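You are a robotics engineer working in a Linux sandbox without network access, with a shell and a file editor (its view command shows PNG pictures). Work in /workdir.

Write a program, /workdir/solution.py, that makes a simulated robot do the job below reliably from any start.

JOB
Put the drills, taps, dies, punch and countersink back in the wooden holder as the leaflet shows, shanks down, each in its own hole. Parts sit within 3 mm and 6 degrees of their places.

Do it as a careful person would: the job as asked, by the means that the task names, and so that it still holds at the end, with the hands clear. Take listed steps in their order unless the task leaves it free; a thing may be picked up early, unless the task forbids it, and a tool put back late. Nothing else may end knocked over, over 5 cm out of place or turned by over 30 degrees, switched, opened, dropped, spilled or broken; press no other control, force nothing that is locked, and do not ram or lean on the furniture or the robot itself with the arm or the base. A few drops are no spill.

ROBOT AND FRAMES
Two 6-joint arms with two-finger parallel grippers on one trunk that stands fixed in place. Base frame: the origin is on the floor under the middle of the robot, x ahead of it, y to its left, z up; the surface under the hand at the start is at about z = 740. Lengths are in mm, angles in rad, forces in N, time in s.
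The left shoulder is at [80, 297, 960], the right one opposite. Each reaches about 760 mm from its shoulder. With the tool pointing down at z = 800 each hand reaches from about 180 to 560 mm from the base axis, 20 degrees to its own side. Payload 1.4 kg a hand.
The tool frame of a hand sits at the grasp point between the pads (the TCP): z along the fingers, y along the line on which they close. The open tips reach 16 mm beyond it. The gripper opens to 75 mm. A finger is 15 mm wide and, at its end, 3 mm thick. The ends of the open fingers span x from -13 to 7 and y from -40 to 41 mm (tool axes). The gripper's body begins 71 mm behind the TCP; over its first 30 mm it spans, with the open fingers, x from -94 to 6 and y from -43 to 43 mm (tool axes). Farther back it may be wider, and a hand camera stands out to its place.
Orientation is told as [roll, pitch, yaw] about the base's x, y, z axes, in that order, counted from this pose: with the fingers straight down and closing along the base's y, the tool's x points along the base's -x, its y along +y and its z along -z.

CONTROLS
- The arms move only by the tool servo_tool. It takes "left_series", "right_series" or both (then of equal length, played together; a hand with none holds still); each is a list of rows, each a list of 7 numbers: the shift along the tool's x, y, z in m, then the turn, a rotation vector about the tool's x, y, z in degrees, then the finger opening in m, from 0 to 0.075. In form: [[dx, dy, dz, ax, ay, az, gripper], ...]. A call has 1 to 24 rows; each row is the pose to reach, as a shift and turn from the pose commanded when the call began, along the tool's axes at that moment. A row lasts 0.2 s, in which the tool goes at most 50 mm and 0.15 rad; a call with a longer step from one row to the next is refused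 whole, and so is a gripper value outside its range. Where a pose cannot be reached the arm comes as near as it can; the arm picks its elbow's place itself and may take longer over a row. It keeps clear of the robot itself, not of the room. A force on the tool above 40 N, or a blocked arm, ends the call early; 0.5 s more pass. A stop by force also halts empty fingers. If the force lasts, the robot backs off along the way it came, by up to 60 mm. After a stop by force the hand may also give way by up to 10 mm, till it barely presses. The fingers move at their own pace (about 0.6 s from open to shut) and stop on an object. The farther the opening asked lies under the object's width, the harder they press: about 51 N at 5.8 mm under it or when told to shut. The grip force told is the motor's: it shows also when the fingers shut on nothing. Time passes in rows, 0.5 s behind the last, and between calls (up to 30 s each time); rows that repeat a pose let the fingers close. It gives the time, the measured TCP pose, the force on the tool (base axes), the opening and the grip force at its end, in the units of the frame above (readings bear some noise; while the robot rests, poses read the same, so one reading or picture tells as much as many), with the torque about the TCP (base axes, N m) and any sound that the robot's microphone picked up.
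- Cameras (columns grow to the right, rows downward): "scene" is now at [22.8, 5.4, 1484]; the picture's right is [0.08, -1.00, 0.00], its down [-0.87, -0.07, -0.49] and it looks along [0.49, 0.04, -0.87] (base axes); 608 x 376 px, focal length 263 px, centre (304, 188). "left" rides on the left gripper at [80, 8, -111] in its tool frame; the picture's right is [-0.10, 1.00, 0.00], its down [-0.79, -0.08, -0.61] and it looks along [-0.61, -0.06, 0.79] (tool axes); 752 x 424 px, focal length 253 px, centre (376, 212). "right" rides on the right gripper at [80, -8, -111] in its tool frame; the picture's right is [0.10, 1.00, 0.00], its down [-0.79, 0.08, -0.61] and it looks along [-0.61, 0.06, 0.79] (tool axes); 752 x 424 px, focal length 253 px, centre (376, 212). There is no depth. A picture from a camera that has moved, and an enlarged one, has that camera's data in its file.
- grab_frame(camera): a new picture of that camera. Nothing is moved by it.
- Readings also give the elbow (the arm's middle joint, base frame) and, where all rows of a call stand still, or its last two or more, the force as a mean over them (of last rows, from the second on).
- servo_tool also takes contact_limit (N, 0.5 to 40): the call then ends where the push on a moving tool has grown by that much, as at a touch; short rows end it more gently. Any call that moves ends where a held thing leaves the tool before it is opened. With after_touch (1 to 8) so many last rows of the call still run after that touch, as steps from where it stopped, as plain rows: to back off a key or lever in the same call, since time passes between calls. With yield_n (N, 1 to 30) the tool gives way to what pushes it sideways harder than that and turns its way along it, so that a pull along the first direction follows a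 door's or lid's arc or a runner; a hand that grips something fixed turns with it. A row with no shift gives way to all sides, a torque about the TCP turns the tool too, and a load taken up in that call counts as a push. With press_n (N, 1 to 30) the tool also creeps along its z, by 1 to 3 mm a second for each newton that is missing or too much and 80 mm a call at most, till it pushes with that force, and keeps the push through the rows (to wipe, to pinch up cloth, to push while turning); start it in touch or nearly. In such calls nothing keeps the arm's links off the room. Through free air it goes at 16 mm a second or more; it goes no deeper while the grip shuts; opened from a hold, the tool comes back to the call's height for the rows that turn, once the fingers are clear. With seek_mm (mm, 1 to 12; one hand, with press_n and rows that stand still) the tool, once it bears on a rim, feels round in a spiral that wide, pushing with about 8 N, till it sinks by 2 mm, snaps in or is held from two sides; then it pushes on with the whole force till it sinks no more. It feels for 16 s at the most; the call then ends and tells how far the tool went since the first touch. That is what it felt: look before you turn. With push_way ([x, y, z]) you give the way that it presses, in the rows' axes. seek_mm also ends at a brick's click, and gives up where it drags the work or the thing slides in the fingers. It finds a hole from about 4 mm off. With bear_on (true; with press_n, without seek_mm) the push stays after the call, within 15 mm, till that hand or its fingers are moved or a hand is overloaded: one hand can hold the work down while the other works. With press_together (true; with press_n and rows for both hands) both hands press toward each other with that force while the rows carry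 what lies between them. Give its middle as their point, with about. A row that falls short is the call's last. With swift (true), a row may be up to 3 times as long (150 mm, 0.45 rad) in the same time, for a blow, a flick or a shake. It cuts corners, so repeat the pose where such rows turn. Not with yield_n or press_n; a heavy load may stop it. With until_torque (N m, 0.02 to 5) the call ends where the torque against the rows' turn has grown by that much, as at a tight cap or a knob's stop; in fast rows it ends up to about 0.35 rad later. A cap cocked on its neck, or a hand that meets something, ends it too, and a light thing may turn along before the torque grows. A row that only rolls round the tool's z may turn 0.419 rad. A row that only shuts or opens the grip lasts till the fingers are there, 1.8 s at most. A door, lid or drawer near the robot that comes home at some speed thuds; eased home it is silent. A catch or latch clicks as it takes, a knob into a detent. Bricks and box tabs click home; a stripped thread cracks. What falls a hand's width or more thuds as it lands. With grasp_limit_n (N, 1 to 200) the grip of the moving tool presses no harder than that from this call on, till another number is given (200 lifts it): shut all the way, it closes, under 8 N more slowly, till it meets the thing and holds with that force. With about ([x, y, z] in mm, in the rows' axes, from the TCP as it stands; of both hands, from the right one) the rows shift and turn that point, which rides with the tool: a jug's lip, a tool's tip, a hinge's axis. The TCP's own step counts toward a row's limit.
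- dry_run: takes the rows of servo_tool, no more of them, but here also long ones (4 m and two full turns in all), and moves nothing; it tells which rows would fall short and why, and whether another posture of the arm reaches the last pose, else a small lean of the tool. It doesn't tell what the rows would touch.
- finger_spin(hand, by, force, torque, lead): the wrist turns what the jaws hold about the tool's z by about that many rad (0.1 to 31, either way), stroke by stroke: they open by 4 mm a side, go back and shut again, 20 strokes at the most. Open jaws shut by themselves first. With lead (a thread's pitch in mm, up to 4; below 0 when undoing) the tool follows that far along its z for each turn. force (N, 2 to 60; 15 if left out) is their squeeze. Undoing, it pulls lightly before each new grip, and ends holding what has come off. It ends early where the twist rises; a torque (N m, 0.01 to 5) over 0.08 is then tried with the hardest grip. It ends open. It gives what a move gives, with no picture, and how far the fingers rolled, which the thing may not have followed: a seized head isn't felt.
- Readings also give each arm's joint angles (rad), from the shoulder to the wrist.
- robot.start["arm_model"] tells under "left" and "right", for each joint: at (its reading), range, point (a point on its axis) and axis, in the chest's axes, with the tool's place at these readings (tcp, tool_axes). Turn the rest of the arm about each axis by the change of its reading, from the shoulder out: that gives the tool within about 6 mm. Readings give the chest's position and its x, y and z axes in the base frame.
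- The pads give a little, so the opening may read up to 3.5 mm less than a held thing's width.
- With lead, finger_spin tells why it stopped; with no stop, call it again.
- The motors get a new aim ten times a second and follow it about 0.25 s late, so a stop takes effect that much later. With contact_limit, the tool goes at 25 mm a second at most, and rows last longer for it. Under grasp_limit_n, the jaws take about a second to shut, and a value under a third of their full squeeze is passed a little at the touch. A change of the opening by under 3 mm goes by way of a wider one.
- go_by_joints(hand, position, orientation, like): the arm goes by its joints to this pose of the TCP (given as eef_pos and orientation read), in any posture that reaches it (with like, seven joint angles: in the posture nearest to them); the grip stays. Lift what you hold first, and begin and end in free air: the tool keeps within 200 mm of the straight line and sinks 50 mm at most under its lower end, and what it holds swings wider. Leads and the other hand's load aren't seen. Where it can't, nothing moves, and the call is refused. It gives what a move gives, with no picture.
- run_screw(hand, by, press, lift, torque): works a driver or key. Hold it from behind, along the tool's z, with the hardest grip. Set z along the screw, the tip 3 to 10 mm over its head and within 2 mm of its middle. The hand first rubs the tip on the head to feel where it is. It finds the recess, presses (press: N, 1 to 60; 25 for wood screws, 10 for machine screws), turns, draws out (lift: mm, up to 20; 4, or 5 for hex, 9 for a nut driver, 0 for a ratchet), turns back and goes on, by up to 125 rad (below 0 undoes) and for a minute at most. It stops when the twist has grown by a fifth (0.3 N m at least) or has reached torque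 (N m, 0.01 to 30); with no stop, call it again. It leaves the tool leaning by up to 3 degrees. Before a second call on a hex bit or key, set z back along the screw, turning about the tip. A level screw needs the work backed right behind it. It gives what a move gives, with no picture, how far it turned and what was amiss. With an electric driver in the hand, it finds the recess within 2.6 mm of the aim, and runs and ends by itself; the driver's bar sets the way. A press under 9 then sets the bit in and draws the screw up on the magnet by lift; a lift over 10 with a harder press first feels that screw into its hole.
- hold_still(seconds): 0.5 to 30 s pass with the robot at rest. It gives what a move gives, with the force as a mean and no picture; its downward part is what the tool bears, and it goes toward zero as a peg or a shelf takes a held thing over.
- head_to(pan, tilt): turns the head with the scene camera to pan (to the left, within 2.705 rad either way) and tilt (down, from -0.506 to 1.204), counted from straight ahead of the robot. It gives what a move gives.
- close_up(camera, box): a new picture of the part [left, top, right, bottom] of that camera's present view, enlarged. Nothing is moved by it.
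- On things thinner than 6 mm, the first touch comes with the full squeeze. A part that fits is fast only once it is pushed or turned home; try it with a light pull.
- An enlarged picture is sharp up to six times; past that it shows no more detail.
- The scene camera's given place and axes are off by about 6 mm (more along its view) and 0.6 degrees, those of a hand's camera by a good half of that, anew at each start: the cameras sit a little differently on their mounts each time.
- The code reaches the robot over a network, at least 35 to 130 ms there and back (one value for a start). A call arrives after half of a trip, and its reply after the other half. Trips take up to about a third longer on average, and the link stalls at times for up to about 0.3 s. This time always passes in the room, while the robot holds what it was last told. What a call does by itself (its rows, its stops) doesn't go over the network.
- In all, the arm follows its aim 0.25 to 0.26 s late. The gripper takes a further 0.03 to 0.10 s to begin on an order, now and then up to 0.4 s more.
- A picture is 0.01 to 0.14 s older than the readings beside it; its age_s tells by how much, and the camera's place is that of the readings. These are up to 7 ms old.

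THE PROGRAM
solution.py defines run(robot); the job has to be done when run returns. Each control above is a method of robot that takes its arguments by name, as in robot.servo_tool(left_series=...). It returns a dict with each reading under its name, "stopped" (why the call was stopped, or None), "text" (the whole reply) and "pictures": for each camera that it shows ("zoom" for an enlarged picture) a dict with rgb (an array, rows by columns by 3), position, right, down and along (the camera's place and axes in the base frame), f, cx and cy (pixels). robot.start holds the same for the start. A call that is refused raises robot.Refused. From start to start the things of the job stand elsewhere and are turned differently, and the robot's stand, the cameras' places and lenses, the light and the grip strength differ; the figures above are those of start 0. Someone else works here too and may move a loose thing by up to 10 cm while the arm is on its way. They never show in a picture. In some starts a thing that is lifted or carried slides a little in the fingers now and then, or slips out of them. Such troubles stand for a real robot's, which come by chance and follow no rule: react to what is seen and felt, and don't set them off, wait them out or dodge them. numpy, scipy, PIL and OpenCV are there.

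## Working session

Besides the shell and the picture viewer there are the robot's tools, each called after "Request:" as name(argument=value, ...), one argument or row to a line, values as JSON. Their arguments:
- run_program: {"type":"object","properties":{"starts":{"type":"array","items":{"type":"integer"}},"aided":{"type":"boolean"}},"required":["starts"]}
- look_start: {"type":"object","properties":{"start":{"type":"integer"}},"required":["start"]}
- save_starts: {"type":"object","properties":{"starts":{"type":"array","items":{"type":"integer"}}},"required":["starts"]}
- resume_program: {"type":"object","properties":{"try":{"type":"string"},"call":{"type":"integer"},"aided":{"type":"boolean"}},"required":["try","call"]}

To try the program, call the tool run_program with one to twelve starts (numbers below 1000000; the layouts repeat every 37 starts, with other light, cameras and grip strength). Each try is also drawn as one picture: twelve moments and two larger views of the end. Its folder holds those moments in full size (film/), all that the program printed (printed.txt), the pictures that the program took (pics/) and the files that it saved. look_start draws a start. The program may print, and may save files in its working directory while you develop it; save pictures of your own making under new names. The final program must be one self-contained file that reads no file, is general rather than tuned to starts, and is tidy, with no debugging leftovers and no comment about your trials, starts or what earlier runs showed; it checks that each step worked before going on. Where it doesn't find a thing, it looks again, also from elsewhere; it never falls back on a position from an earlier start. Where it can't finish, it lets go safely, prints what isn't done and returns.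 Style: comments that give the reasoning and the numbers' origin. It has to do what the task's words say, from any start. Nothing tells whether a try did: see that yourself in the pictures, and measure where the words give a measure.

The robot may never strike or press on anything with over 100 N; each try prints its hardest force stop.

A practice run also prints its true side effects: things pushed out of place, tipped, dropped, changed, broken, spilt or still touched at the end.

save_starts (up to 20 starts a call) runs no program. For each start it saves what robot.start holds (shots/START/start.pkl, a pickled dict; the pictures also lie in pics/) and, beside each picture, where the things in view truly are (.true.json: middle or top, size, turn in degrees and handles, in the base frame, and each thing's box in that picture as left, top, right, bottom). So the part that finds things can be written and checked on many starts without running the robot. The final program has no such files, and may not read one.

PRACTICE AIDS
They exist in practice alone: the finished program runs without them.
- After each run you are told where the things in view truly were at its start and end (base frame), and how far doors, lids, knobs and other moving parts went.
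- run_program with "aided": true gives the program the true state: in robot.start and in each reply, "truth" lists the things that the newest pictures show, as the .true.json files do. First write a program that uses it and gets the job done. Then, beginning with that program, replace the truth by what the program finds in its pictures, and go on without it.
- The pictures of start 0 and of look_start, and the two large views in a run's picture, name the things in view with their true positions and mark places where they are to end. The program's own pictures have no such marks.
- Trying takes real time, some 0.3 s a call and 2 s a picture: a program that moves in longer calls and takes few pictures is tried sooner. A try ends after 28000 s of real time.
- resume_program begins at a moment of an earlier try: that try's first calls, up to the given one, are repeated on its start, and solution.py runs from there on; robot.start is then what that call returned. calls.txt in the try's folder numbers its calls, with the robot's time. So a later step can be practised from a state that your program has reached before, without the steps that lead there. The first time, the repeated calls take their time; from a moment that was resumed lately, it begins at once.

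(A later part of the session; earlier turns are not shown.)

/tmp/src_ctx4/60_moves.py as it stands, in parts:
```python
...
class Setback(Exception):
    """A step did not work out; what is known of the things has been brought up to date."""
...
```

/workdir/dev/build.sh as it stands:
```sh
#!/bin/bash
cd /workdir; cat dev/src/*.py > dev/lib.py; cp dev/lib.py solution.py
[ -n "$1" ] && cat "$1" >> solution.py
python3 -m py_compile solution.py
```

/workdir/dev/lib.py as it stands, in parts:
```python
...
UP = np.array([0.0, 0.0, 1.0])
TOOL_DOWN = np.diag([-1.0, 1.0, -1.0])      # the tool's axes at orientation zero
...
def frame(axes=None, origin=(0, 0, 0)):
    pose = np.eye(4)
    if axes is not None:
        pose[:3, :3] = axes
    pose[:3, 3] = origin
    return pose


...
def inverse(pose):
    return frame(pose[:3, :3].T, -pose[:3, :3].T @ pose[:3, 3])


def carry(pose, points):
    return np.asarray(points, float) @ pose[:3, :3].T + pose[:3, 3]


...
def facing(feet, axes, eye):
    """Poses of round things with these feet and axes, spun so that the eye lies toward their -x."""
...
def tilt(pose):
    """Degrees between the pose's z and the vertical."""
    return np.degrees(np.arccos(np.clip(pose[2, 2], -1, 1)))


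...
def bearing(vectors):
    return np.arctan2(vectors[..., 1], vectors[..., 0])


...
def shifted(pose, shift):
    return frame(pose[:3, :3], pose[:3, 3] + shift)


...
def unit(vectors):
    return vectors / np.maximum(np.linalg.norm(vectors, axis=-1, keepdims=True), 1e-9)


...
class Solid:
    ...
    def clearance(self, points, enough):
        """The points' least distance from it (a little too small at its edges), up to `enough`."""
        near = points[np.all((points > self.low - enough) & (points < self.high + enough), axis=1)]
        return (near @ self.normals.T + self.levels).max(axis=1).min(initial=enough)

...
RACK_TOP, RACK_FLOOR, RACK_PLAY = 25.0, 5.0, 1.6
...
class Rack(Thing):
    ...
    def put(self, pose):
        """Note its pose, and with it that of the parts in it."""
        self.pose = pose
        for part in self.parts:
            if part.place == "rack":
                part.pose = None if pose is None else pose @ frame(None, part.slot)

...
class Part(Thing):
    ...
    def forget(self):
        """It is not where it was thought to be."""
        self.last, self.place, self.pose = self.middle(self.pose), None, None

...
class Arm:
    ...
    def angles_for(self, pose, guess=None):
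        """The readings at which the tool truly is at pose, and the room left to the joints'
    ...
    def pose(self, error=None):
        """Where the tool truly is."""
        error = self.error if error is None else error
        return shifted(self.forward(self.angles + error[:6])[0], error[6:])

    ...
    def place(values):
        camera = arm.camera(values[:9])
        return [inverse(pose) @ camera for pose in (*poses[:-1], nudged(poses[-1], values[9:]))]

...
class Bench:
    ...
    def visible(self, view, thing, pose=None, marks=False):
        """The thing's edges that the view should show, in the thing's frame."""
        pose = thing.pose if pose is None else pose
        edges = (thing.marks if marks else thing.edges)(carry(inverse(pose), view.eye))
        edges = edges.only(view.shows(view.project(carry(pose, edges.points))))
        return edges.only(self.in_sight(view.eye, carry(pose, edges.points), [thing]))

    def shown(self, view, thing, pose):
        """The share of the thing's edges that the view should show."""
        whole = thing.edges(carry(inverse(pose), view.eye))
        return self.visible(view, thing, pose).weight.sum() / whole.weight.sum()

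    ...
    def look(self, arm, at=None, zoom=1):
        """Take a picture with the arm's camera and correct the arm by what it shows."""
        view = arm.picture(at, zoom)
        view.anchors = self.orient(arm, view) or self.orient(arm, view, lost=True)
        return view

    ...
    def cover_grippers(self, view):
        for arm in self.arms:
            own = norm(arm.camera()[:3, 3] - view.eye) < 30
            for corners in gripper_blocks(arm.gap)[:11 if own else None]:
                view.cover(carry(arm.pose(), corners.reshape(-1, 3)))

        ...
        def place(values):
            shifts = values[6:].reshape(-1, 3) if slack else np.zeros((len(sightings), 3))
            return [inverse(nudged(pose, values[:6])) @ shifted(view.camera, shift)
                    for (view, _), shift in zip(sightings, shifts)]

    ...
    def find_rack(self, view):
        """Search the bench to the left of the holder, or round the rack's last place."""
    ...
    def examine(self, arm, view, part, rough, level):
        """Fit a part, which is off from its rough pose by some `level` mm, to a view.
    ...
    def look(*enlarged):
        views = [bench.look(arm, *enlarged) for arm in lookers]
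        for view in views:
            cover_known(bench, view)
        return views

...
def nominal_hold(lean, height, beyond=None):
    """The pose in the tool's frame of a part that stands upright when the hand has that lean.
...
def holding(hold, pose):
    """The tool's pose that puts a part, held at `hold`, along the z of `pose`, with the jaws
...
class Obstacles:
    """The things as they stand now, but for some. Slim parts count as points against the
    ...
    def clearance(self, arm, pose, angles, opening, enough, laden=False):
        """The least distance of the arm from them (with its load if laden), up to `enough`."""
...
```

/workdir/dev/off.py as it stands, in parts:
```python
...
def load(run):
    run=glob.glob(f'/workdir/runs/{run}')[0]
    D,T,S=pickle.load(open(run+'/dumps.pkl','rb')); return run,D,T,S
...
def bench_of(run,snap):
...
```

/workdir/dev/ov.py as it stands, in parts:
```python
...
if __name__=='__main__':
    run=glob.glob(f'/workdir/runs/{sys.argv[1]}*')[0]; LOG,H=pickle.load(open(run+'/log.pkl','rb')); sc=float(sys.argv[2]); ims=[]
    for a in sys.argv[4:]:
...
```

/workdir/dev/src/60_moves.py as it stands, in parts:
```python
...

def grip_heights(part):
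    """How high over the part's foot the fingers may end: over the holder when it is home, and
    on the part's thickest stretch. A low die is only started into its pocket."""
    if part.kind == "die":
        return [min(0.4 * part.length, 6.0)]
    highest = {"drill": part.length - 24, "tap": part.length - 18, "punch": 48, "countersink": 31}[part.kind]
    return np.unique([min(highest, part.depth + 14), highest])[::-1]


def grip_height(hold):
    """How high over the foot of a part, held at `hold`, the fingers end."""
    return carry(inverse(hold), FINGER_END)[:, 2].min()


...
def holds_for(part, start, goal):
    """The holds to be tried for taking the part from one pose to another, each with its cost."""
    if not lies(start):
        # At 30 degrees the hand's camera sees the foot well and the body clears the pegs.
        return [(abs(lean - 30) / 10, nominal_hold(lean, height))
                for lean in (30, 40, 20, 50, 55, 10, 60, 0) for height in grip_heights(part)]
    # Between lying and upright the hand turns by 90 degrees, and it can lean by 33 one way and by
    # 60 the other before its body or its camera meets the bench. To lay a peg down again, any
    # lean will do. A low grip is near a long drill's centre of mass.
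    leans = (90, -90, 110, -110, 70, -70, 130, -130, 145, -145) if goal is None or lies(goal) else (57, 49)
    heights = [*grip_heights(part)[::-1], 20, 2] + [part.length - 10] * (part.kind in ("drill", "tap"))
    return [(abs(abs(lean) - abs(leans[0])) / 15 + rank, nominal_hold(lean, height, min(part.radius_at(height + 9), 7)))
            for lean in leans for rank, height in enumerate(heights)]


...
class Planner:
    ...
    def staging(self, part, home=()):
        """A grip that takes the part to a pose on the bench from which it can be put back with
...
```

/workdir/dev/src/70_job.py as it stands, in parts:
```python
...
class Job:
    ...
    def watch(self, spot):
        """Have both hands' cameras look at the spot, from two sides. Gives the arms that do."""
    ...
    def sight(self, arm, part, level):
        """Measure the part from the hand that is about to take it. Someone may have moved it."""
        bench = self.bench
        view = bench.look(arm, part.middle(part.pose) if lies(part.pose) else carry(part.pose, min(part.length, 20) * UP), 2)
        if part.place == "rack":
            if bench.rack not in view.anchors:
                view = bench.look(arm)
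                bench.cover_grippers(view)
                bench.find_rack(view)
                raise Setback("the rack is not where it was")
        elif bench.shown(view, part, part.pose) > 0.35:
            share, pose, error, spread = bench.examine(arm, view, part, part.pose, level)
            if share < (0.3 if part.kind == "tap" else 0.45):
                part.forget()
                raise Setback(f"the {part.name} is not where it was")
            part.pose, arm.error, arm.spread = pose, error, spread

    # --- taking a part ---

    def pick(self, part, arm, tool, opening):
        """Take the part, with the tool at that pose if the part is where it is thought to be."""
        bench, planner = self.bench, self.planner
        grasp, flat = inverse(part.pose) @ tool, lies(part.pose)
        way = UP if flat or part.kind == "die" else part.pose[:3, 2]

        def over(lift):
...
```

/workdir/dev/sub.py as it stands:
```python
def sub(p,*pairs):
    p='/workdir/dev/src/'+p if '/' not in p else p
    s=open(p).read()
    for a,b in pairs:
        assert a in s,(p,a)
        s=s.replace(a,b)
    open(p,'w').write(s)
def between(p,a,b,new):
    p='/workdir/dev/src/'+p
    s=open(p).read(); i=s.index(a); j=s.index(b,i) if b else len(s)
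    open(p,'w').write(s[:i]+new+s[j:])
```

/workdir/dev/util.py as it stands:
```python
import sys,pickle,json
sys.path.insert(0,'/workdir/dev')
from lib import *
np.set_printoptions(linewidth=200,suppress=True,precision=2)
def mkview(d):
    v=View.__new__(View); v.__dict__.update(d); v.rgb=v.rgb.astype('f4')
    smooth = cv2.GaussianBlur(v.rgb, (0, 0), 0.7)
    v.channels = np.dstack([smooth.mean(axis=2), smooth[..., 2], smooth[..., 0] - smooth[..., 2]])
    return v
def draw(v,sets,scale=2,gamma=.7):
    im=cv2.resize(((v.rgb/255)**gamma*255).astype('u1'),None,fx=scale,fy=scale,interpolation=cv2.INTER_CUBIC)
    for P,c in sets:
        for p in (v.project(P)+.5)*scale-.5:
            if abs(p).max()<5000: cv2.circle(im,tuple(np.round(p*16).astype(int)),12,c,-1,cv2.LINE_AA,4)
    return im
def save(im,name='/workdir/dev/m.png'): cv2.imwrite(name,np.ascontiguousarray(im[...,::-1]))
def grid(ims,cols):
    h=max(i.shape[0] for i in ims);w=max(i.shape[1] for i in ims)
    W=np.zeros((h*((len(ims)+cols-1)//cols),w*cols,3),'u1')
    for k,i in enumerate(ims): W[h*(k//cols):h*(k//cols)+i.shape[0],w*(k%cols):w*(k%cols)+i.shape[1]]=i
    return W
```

Request:
run_program(
  starts=[39,64,49,52],
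  aided=true,
)

```text
start 39: the program ran to its end; ended at 399 s after 434 calls; force stops 0; side effects: none; picture: runs/026_start39/film.png
truly, at the start (base frame, mm): smallest twist drill middle [276.0, 536.0, 782.0], turned -11.0 degrees; smallest thread tap middle [218.0, 458.0, 773.0], turned 29.0 degrees; small twist drill middle [259.0, 450.0, 784.0], turned 69.0 degrees; small thread tap middle [235.0, 544.0, 780.0], turned 109.0 degrees; large twist drill middle [244.0, 588.0, 789.0], turned 149.0 degrees; large thread tap middle [285.0, 579.0, 782.0], turned -171.0 degrees; largest twist drill middle [209.0, 415.0, 798.0], turned -131.0 degrees; largest thread tap middle [268.0, 493.0, 785.0], turned -91.0 degrees; red dot punch middle [226.0, 501.0, 789.0], turned -51.0 degrees; gold countersink middle [469.0, 405.0, 767.0], turned 19.0 degrees; smallest thread die middle [759.0, 187.0, 744.0], turned -43.0 degrees; small thread die middle [525.0, 111.0, 745.0], turned 154.0 degrees; large thread die middle [459.0, 152.0, 747.0], turned -140.0 degrees; largest thread die middle [613.0, 167.0, 749.0], turned -92.0 degrees; white wash rack middle [247.0, 497.0, 752.0], turned -11.0 degrees; door lever middle [-165.0, 432.0, 1021.0], turned to -0.0 degrees (shut 0.0, open 40.0)
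truly, at the end (base frame, mm): smallest twist drill middle [395.0, 443.0, 785.0], turned -56.0 degrees; smallest thread tap middle [365.0, 413.0, 776.0], turned -46.0 degrees; small twist drill middle [427.0, 410.0, 787.0], turned 20.0 degrees; small thread tap middle [398.0, 381.0, 783.0], turned 88.0 degrees; large twist drill middle [464.0, 373.0, 792.0], turned 102.0 degrees; large thread tap middle [434.0, 344.0, 785.0], turned 144.0 degrees; largest twist drill middle [505.0, 332.0, 802.0], turned 146.0 degrees; largest thread tap middle [475.0, 303.0, 788.0], turned -174.0 degrees; red dot punch middle [544.0, 294.0, 792.0], turned -52.0 degrees; gold countersink middle [469.0, 405.0, 767.0], turned 19.0 degrees; smallest thread die middle [759.0, 187.0, 744.0], turned -43.0 degrees; small thread die middle [364.0, 347.0, 760.0], turned -177.0 degrees; large thread die middle [401.0, 309.0, 762.0], turned -68.0 degrees; largest thread die middle [442.0, 269.0, 764.0], turned -64.0 degrees; white wash rack middle [247.0, 497.0, 752.0], turned -11.0 degrees; leaflet middle [586.0, 432.0, 887.0], turned -46.0 degrees
truly, parts that move: door lever turns from 0 (shut) to 40 (open) degrees: -0 at the start, -0 to -0 on the way, -0 at the end
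Not done: the countersink is not in its place; the M8 die is not in its place.
calls 434 clock 399 real 373 seated 12 setbacks 0 lost 0

start 64: the program ran to its end; ended at 502 s after 563 calls; force stops 0; side effects: none; picture: runs/026_start64/film.png
truly, at the start (base frame, mm): smallest twist drill middle [471.0, 216.0, 782.0], turned -85.0 degrees; smallest thread tap middle [380.0, 250.0, 773.0], turned -45.0 degrees; small twist drill middle [383.0, 208.0, 784.0], turned -5.0 degrees; small thread tap middle [467.0, 258.0, 780.0], turned 35.0 degrees; large twist drill middle [511.0, 261.0, 789.0], turned 75.0 degrees; large thread tap middle [515.0, 219.0, 782.0], turned 115.0 degrees; largest twist drill middle [336.0, 246.0, 798.0], turned 155.0 degrees; largest thread tap middle [427.0, 212.0, 785.0], turned -165.0 degrees; red dot punch middle [423.0, 254.0, 789.0], turned -125.0 degrees; gold countersink middle [636.0, 158.0, 767.0], turned -3.0 degrees; smallest thread die middle [392.0, -148.0, 744.0], turned -145.0 degrees; small thread die middle [383.0, -50.0, 745.0], turned -48.0 degrees; large thread die middle [359.0, -231.0, 747.0], turned -169.0 degrees; largest thread die middle [498.0, -213.0, 749.0], turned -40.0 degrees; door lever middle [139.0, 472.0, 1021.0], turned to -0.0 degrees (shut 0.0, open 40.0); white wash rack middle [425.0, 233.0, 752.0], turned -85.0 degrees
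truly, at the end (base frame, mm): smallest twist drill middle [542.0, 84.0, 785.0], turned -98.0 degrees; smallest thread tap middle [500.0, 84.0, 776.0], turned -64.0 degrees; small twist drill middle [542.0, 37.0, 787.0], turned -18.0 degrees; small thread tap middle [500.0, 37.0, 783.0], turned 15.0 degrees; large twist drill middle [542.0, -14.0, 792.0], turned 46.0 degrees; large thread tap middle [500.0, -14.0, 785.0], turned 89.0 degrees; largest twist drill middle [542.0, -72.0, 802.0], turned 137.0 degrees; largest thread tap middle [500.0, -72.0, 788.0], turned 178.0 degrees; red dot punch middle [542.0, -127.0, 792.0], turned -148.0 degrees; gold countersink middle [500.0, -127.0, 775.0], turned -4.0 degrees; smallest thread die middle [452.0, 84.0, 759.0], turned -126.0 degrees; small thread die middle [452.0, 38.0, 760.0], turned -25.0 degrees; large thread die middle [452.0, -14.0, 762.0], turned -157.0 degrees; largest thread die middle [452.0, -72.0, 764.0], turned -32.0 degrees; white wash rack middle [425.0, 233.0, 752.0], turned -85.0 degrees; pin link middle [345.0, -428.0, 760.0], turned -83.0 degrees
truly, parts that move: door lever turns from 0 (shut) to 40 (open) degrees: -0 at the start, -0 to -0 on the way, -0 at the end
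All the parts are in the holder.
calls 563 clock 502 real 459 seated 14 setbacks 0 lost 0

start 49: the program ran to its end; ended at 530 s after 627 calls; force stops 0; side effects: none; picture: runs/026_start49/film.png
truly, at the start (base frame, mm): smallest twist drill middle [544.0, 198.0, 782.0], turned -108.0 degrees; smallest thread tap middle [474.0, 266.0, 773.0], turned -68.0 degrees; small twist drill middle [460.0, 226.0, 784.0], turned -28.0 degrees; small thread tap middle [557.0, 238.0, 780.0], turned 12.0 degrees; large twist drill middle [599.0, 224.0, 789.0], turned 52.0 degrees; large thread tap middle [585.0, 184.0, 782.0], turned 92.0 degrees; largest twist drill middle [432.0, 280.0, 798.0], turned 132.0 degrees; largest thread tap middle [502.0, 212.0, 785.0], turned 172.0 degrees; red dot punch middle [515.0, 252.0, 789.0], turned -148.0 degrees; gold countersink middle [459.0, 35.0, 767.0], turned -1.0 degrees; smallest thread die middle [650.0, -182.0, 744.0], turned -32.0 degrees; small thread die middle [508.0, -248.0, 745.0], turned 81.0 degrees; large thread die middle [614.0, -325.0, 747.0], turned 49.0 degrees; largest thread die middle [467.0, -83.0, 749.0], turned 51.0 degrees; white wash rack middle [509.0, 232.0, 752.0], turned -108.0 degrees
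truly, at the end (base frame, mm): smallest twist drill middle [642.0, 83.0, 785.0], turned -118.0 degrees; smallest thread tap middle [600.0, 84.0, 776.0], turned -86.0 degrees; small twist drill middle [642.0, 38.0, 787.0], turned -42.0 degrees; small thread tap middle [600.0, 38.0, 783.0], turned -7.0 degrees; large twist drill middle [642.0, -15.0, 792.0], turned 42.0 degrees; large thread tap middle [600.0, -14.0, 785.0], turned 74.0 degrees; largest twist drill middle [642.0, -72.0, 802.0], turned 103.0 degrees; largest thread tap middle [600.0, -72.0, 788.0], turned 149.0 degrees; red dot punch middle [642.0, -126.0, 792.0], turned 161.0 degrees; gold countersink middle [600.0, -126.0, 775.0], turned -24.0 degrees; smallest thread die middle [552.0, 84.0, 759.0], turned -44.0 degrees; small thread die middle [553.0, 38.0, 760.0], turned 110.0 degrees; large thread die middle [552.0, -14.0, 762.0], turned 82.0 degrees; largest thread die middle [552.0, -72.0, 764.0], turned 48.0 degrees; white wash rack middle [508.0, 232.0, 752.0], turned -108.0 degrees; pin link middle [445.0, -428.0, 760.0], turned -83.0 degrees
truly, parts that move: door turns from 0 (shut) to 100 (open) degrees: 0 at the start, 0 to 0 on the way, 0 at the end; door lever turns from 0 (shut) to 40 (open) degrees: -0 at the start, -0 to -0 on the way, -0 at the end
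All the parts are in the holder.
calls 627 clock 530 real 501 seated 14 setbacks 5 lost 0

start 52: the program ran to its end; ended at 456 s after 576 calls; force stops 0; side effects: none; picture: runs/026_start52/film.png
truly, at the start (base frame, mm): smallest twist drill middle [446.0, 311.0, 782.0], turned -88.0 degrees; smallest thread tap middle [356.0, 349.0, 773.0], turned -48.0 degrees; small twist drill middle [358.0, 307.0, 784.0], turned -8.0 degrees; small thread tap middle [444.0, 353.0, 780.0], turned 32.0 degrees; large twist drill middle [488.0, 354.0, 789.0], turned 72.0 degrees; large thread tap middle [490.0, 312.0, 782.0], turned 112.0 degrees; largest twist drill middle [312.0, 347.0, 798.0], turned 152.0 degrees; largest thread tap middle [402.0, 309.0, 785.0], turned -168.0 degrees; red dot punch middle [400.0, 351.0, 789.0], turned -128.0 degrees; gold countersink middle [574.0, 83.0, 767.0], turned 61.0 degrees; smallest thread die middle [555.0, -249.0, 744.0], turned 13.0 degrees; small thread die middle [376.0, -249.0, 745.0], turned 86.0 degrees; large thread die middle [466.0, -113.0, 747.0], turned -140.0 degrees; largest thread die middle [388.0, 37.0, 749.0], turned -50.0 degrees; white wash rack middle [401.0, 330.0, 752.0], turned -88.0 degrees; door lever middle [139.0, 572.0, 1021.0], turned to -0.0 degrees (shut 0.0, open 40.0)
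truly, at the end (base frame, mm): smallest twist drill middle [542.0, 183.0, 785.0], turned -103.0 degrees; smallest thread tap middle [500.0, 183.0, 776.0], turned -72.0 degrees; small twist drill middle [542.0, 137.0, 787.0], turned -29.0 degrees; small thread tap middle [501.0, 137.0, 783.0], turned 2.0 degrees; large twist drill middle [542.0, 86.0, 792.0], turned 40.0 degrees; large thread tap middle [500.0, 86.0, 785.0], turned 83.0 degrees; largest twist drill middle [542.0, 28.0, 802.0], turned 108.0 degrees; largest thread tap middle [500.0, 28.0, 788.0], turned 160.0 degrees; red dot punch middle [542.0, -27.0, 792.0], turned -161.0 degrees; gold countersink middle [500.0, -26.0, 775.0], turned 37.0 degrees; smallest thread die middle [453.0, 184.0, 759.0], turned 60.0 degrees; small thread die middle [453.0, 137.0, 760.0], turned 125.0 degrees; large thread die middle [453.0, 86.0, 762.0], turned -140.0 degrees; largest thread die middle [452.0, 27.0, 764.0], turned -66.0 degrees; white wash rack middle [401.0, 330.0, 752.0], turned -88.0 degrees; pin link middle [345.0, -328.0, 760.0], turned -83.0 degrees
truly, parts that move: door lever turns from 0 (shut) to 40 (open) degrees: -0 at the start, -0 to -0 on the way, -0 at the end
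All the parts are in the holder.
calls 576 clock 456 real 440 seated 14 setbacks 0 lost 0
```

```bash
cd /workdir/dev; export OMP_NUM_THREADS=1; grep -E "SETBACK|staging|STOPPED" ../runs/026*/trace.txt | cut -c9-150 | uniq; cat > t36.py <<'E'
from off import *
run,D,T,S=load('026_start39'); B,J=bench_of(run,S); Hi=inverse(B.holder.pose)
for n in ('countersink','M8 die','Leaflet'): p=B.names[n].pose; print(n,carry(Hi,p[:3,3]).round(1),p[:3,3].round(),round(np.degrees(bearing((Hi@p)[:3,0]))))
print([a.base.round() for a in B.arms],[a.error.round(3) for a in B.arms])
E
python3 t36.py; grep -h "check" ../runs/026*/trace.txt | sed 's/[][]//g' | awk '{n=NF; a=$(n-2); b=$(n-1); if (a+0<0.55 || b+0<0.55 || $n<0.5) print}' | head -30
```

```text
026_start39/trace.txt:#57 staging countersink None
026_start39/trace.txt:#57 staging M8 die None
026_start39/trace.txt:#335 staging countersink None
026_start39/trace.txt:#432 staging M8 die None
026_start39/trace.txt:#432 staging countersink None
026_start39/trace.txt:#432 staging M8 die None
026_start39/trace.txt:#432 staging countersink None
026_start39/trace.txt:#432 staging M8 die None
026_start49/trace.txt:#78 SETBACK the rack is not where it was
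026_start49/trace.txt:#84 SETBACK the rack is not where it was
026_start49/trace.txt:#92 SETBACK the rack is not where it was
026_start49/trace.txt:#97 SETBACK the rack is not where it was
026_start49/trace.txt:#105 SETBACK the rack is not where it was
026_start49/trace.txt:#255 staging punch [-178 65 44.5]
countersink [ 67.  -78.6   0. ] [468. 401. 740.] -46
M8 die [ 119.9 -440.     0. ] [764. 188. 740.] -46
Leaflet [ 111. -144.    0.] [545. 387. 740.] -1
[array([ 60., 300., 919.]), array([  60., -300.,  919.])] [array([ -0.02,   0.  ,   0.01,  -0.04,   0.02,   0.03,  -3.15, -12.21,   2.9 ]), array([  0.  ,  -0.  ,   0.02,  -0.  ,  -0.04,   0.03,  13.65, -12.41,  -1.52])]
#92 check 14 mm drill 0.82 0.71 0.49
#122 check 10.2 mm drill 0.88 0.74 0.41
#151 check 8.5 mm drill 0.82 0.56 0.31
#182 check 6.8 mm drill 0.72 0.73 0.3
#247 check M16 tap 0.59 0.73 0.43
#273 check M12 tap 0.88 0.8 0.46
#304 check M10 tap 0.64 0.76 0.45
#335 check M8 tap 0.83 0.79 0.34
#72 check 14 mm drill 0.87 0.92 0.43
#155 check 10.2 mm drill 0.72 0.71 0.4
#196 check 8.5 mm drill 0.92 0.75 0.31
#255 check 6.8 mm drill 0.75 0.69 0.3
#344 check M16 tap 0.76 0.72 0.43
#387 check M12 tap 0.77 0.81 0.46
#426 check M10 tap 0.76 0.8 0.45
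#465 check M8 tap 0.7 0.7 0.34
#588 check M10 die 0.89 0.67
#87 check 14 mm drill 0.76 0.67 0.49
#120 check 10.2 mm drill 0.78 0.77 0.41
#160 check 8.5 mm drill 0.87 0.78 0.32
#204 check 6.8 mm drill 0.77 0.81 0.3
#273 check M16 tap 0.89 0.64 0.43
#305 check M12 tap 0.81 0.83 0.46
#342 check M10 tap 0.79 0.83 0.45
#382 check M8 tap 0.72 0.8 0.34
#74 check 14 mm drill 0.77 0.77 0.49
#107 check 10.2 mm drill 0.87 0.69 0.4
#148 check 8.5 mm drill 0.88 0.63 0.31
#177 check 6.8 mm drill 0.79 0.63 0.29
#264 check M16 tap 0.75 0.75 0.41
```

View /workdir/runs/026_start39/film.png

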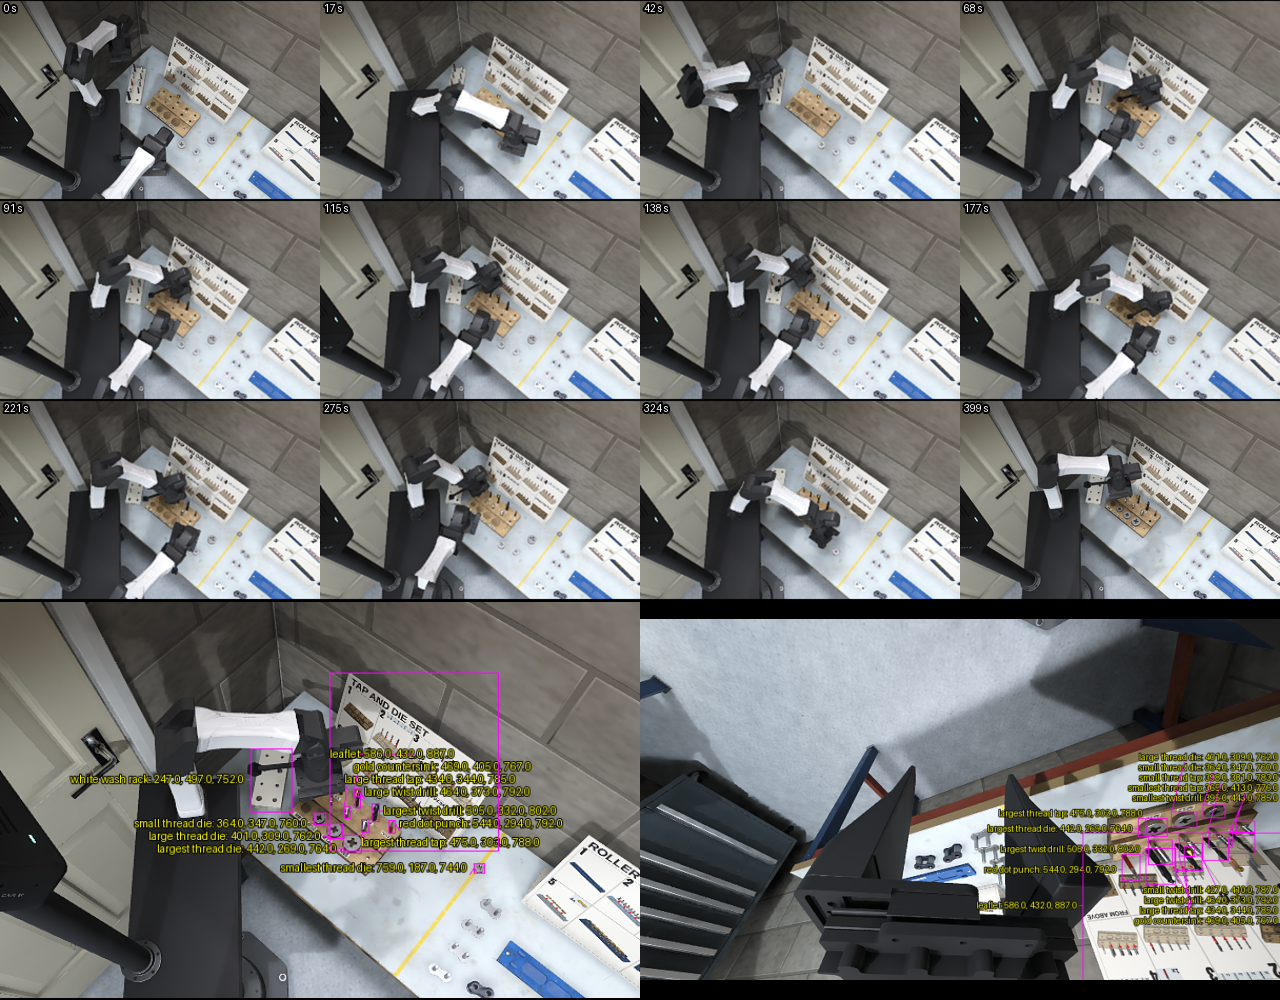

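```bash
cd /workdir/dev; export OMP_NUM_THREADS=1; cat >> t36.py <<'E'
arm=B.arms[0]; part=B.names['M8 die']; ob=Obstacles(B,[part])
print(arm.limits.round(2).tolist())
for lean in (50,55,56,57,58,60):
  for beyond in (None,1):
    hold=nominal_hold(lean,3.6,beyond); o=[]
    for back in (0,3,6,9,12,15,20):
        rest=shifted(part.pose,back*unit((arm.base-part.pose[:3,3])*[1,1,0])); lv=facing(rest[None,:3,3],UP,arm.base)[0]; tool=holding(hold,lv)
        r=[arm.angles_for(shifted(tool,l*UP)) for l in (0,25,70)]
        o.append('/'.join(f'{a[2]:.2f}' if room>-1 else '--' for a,room in r))
    print(lean,beyond,*o,round(ob.clearance(arm,shifted(tool,6*UP),r[0][0],40,30),1))
E
python3 t36.py | tail -13; grep -E "^#(7[2-9]|8[0-9]|10[0-9]|11[0-2]) " ../runs/026_start49/trace.txt | cut -c1-150
```

```text
[[-2.58, 3.02], [-1.54, 2.06], [0.4, 3.05], [-1.54, 1.54], [0.03, 3.11], [-2.06, 2.06]]
50 None --/--/-- --/--/-- --/--/-- --/--/-- --/--/-- 0.37/0.38/-- 0.54/0.54/0.47 6.8
50 1 --/--/-- --/--/-- --/--/-- 0.39/0.40/-- 0.50/0.50/0.41 0.57/0.58/0.51 0.67/0.68/0.62 8.1
55 None 0.41/0.44/0.39 0.51/0.53/0.49 0.58/0.60/0.57 0.64/0.66/0.63 0.70/0.71/0.69 0.74/0.76/0.74 0.81/0.83/0.81 7.1
55 1 0.59/0.61/0.57 0.65/0.66/0.64 0.70/0.71/0.69 0.75/0.76/0.74 0.79/0.80/0.78 0.83/0.84/0.82 0.89/0.90/0.89 8.0
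56 None 0.51/0.54/0.51 0.58/0.60/0.58 0.64/0.66/0.64 0.69/0.71/0.69 0.74/0.76/0.74 0.79/0.80/0.79 0.85/0.87/0.85 7.0
56 1 0.64/0.66/0.64 0.70/0.71/0.70 0.74/0.76/0.74 0.79/0.80/0.79 0.83/0.84/0.83 0.87/0.88/0.87 0.92/0.94/0.92 8.1
57 None 0.58/0.60/0.59 0.64/0.66/0.65 0.69/0.71/0.70 0.74/0.76/0.75 0.78/0.80/0.79 0.82/0.84/0.83 0.89/0.90/0.89 6.6
57 1 0.69/0.71/0.70 0.74/0.76/0.75 0.78/0.80/0.79 0.83/0.84/0.83 0.86/0.88/0.87 0.90/0.91/0.90 0.96/0.97/0.96 7.8
58 None 0.64/0.66/0.65 0.69/0.71/0.70 0.74/0.76/0.75 0.78/0.80/0.79 0.82/0.84/0.83 0.86/0.88/0.87 0.92/0.94/0.93 6.6
58 1 0.74/0.76/0.75 0.78/0.80/0.79 0.82/0.84/0.83 0.86/0.88/0.87 0.90/0.91/0.91 0.93/0.95/0.94 0.98/1.00/0.99 6.7
60 None 0.73/0.75/0.75 0.77/0.80/0.80 0.81/0.84/0.84 0.85/0.87/0.87 0.89/0.91/0.91 0.92/0.94/0.94 0.98/1.00/1.00 0.7
60 1 0.81/0.83/0.83 0.85/0.87/0.87 0.89/0.91/0.91 0.92/0.94/0.94 0.95/0.97/0.97 0.99/1.00/1.01 1.04/1.05/1.05 0.7
#72 orient left False [157] [0.76] [-0.44 -0.25 -1.31 0 0 0] [0 -0]
#72 check 14 mm drill [0.87 0.92] 0.43
#72 settle 14 mm drill [-0.51 -0.03 0] 0.33
#72 grip 10.2 mm drill [left 50 25.2]
#76 orient left False [401] [0.8] [-1.88 -4.69 4.85 -0.01 -0.01 -0] [-0 0]
#77 orient left False [96] [0.79] [0.13 -0.6 -0.37 -0 -0 -0] [0 0]
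#78 orient left False [408] [0.8] [-0.08 -0.04 0.06 0 0 0] [-0 -0]
#78 rack [0.15 0.11 0.27] [0.33 0.25 0.27] [0.18 0.15 0.39] [0.1 0.07 0.22]
#78 SETBACK the rack is not where it was
#79 grip 10.2 mm drill [left 50 25.2]
#82 orient left False [394] [0.81] [-0.3 -0.82 0.38 0 0 -0] [-0 0]
#83 orient left False [100] [0.8] [0.11 -0.45 -0.2 -0 -0 -0] [0 0]
#84 orient left False [396] [0.8] [0.02 0.04 0.04 0 0 0] [-0 -0]
#84 rack [0.31 0.23 0.3] [0.14 0.11 0.26] [0.14 0.09 0.34] [0.14 0.11 0.23]
#84 SETBACK the rack is not where it was
#87 grip 10.2 mm drill [left 50 25.2]
#100 grip 10.2 mm drill [left 50 25.2]
#103 orient left False [382] [0.79] [0.38 -1.11 0.72 0 -0 -0] [-0 0]
#104 orient left False [89] [0.83] [0.19 -0.63 -0.38 -0 -0 -0] [0 0]
#105 orient left False [382] [0.79] [0.05 0.08 0.03 -0 0 -0] [-0 -0]
#105 rack [0.31 0.24 0.3] [0.15 0.11 0.25] [0.19 0.16 0.3] [0.21 0.15 0.33]
#105 SETBACK the rack is not where it was
#106 grip 10.2 mm drill [left 55 25.2]
#108 orient left False [525 32] [0.79 0.75] [-0.66 1.31 0.48 -0 0 0] [-0.15 0.39]
#109 orient left False [161 33] [0.74 0.78] [-0.07 -0.15 0 0 0 0] [-0.24 0.04]
#112 orient left False [61 57] [0.52 0.8] [-0.79 0.66 1.17 0 0 -0] [-0.01 -0.14]
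#112 pick miss [0.97 -3.43 -0.43]
```

```bash
cd /workdir/dev; export OMP_NUM_THREADS=1; python3 - <<'E'
from sub import *
between('60_moves.py','def grip_heights','def grip_height(hold)','''def grip_heights(part):
    """How high over the part's foot the fingers may end, each with its cost: over the holder when
    it is home, and on the part's thickest stretch. A low die is only started into its pocket. The
    countersink is held by its head, by less of it where it stands right against the holder."""
    if part.kind == "die":
        return [(min(0.4 * part.length, 6.0), 0)]
    if part.kind == "countersink":
        return [(31, 0), (35.5, 6)]
    highest = {"drill": part.length - 24, "tap": part.length - 18, "punch": 48}[part.kind]
    return [(height, 0) for height in np.unique([min(highest, part.depth + 14), highest])[::-1]]


''')
sub('60_moves.py',('''        return [(abs(lean - 30) / 10, nominal_hold(lean, height))
                for lean in (30, 40, 20, 50, 55, 10, 60, 0) for height in grip_heights(part)]''',
'''        return [(abs(lean - 30) / 10 + cost, nominal_hold(lean, height))
                for height, cost in grip_heights(part) for lean in (30, 40, 20, 50, 55, 10, 57, 60, 0)]'''),
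('''    heights = [*grip_heights(part)[::-1], 20, 2] + [part.length - 10] * (part.kind in ("drill", "tap"))''',
'''    heights = sorted(height for height, cost in grip_heights(part) if not cost) + [20, 2]
    heights += [part.length - 10] * (part.kind in ("drill", "tap"))'''))
between('70_job.py','''        if part.place == "rack":
            if bench.rack not in view.anchors:''','    # --- taking a part ---','''        racked = part.place == "rack"
        if racked and bench.rack in view.anchors:
            return
        # Over the rack's far end a leaning hand sees too little of the rack, but the part itself.
        if bench.shown(view, part, part.pose) > 0.35:
            share, pose, error, spread = bench.examine(arm, view, part, part.pose, 1 if racked else level)
            if share > (0.3 if part.kind == "tap" else 0.45) and not (racked and bench.shown(view, bench.rack, bench.rack.pose) > 0.15):
                part.pose, arm.error, arm.spread = pose, error, spread
                return
        elif not racked:
            return
        if racked:
            self.follow_rack()
        else:
            part.forget()
        raise Setback(f"the {part.name} is not where it was")

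    def follow_rack(self):
        """Look for the rack round its last place."""
        bench = self.bench
        for arm in self.watch(carry(bench.rack.pose, RACK_TOP * UP)):
            view = bench.look(arm)
            bench.cover_grippers(view)
            if bench.find_rack(view):
                return

''')
E
./build.sh; cat > t37.py <<'E'
from off import *
import time
run,D,T,S=load('026_start39'); B,J=bench_of(run,S); Hi=inverse(B.holder.pose); P=J.planner
part=B.names['M8 die']; t=time.time(); plan=P.staging(part); print(plan and (plan[0][0].side,tilt(plan[0][1]@frame(TOOL_DOWN)),carry(Hi,plan[1][:3,3])),time.time()-t)
for p in B.parts:
    if p.racked: p.place='rack'
B.rack.put(B.rack.pose)
part=B.names['countersink']; plan=P.staging(part,B.parts[:9]); print(plan and (plan[0][0].side,tilt(plan[0][1]@frame(TOOL_DOWN)),carry(Hi,plan[1][:3,3])),time.time()-t)
run,D,T,S=load('026_start49'); B,J=bench_of(run,S); L,_=pickle.load(open(run+'/log.pkl','rb'))
E
python3 t37.py; python3 ov.py 026_start49 0.8 2 76 77 108 109
```

```text
('left', np.float64(56.99994304300003), array([  22., -385.,    0.])) 2.5620312690734863
('left', np.float64(30.000016813421347), array([  22., -285.,    0.])) 4.9597954750061035
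```

View /workdir/dev/m.png

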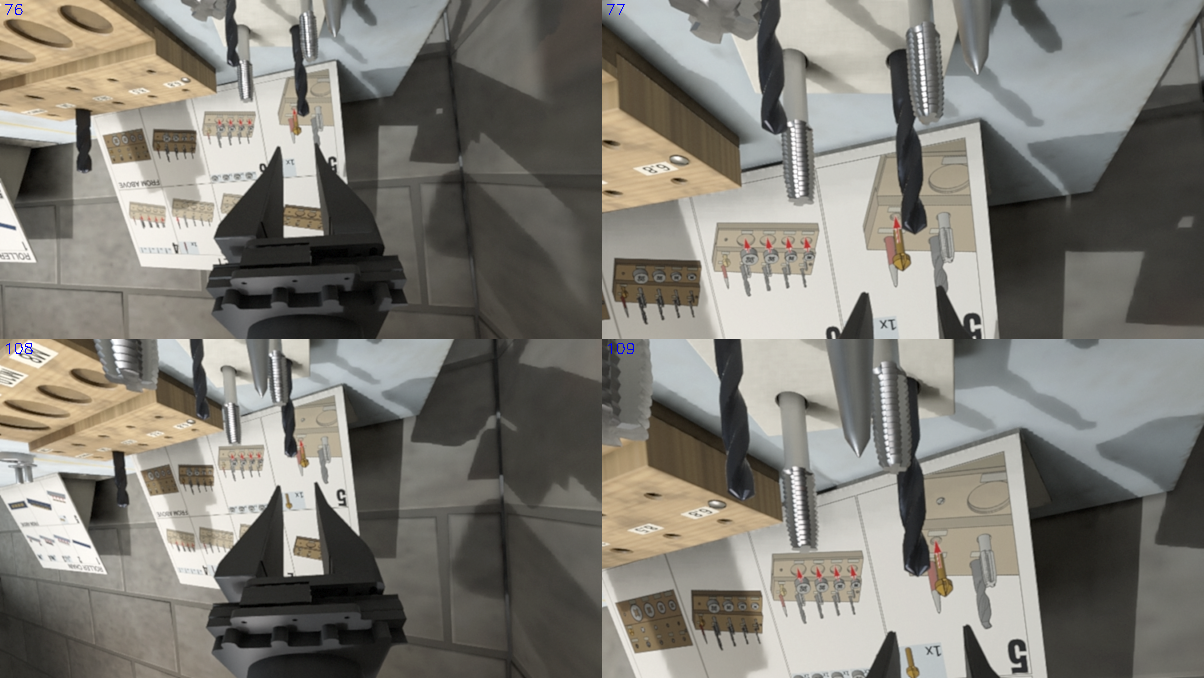

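```bash
cd /workdir/dev; export OMP_NUM_THREADS=1; python3 - <<'E'
from sub import *
between('70_job.py','''        racked = part.place == "rack"''','    def follow_rack','''        racked, there = part.place == "rack", True
        if racked and (bench.rack in view.anchors or len(bench.visible(view, bench.rack)) > 40):
            there = bench.rack in view.anchors
        elif bench.shown(view, part, part.pose) > 0.35:     # also over the rack's far end
            share, *found = bench.examine(arm, view, part, part.pose, 1 if racked else level)
            there = share > (0.3 if part.kind == "tap" else 0.45)
            if there:
                part.pose, arm.error, arm.spread = found
        if not there:
            if racked:
                self.follow_rack()
            else:
                part.forget()
            raise Setback(f"the {part.name} is not where it was")

''')
E
./build.sh dev/harness.py
```

```text
(no output)
```

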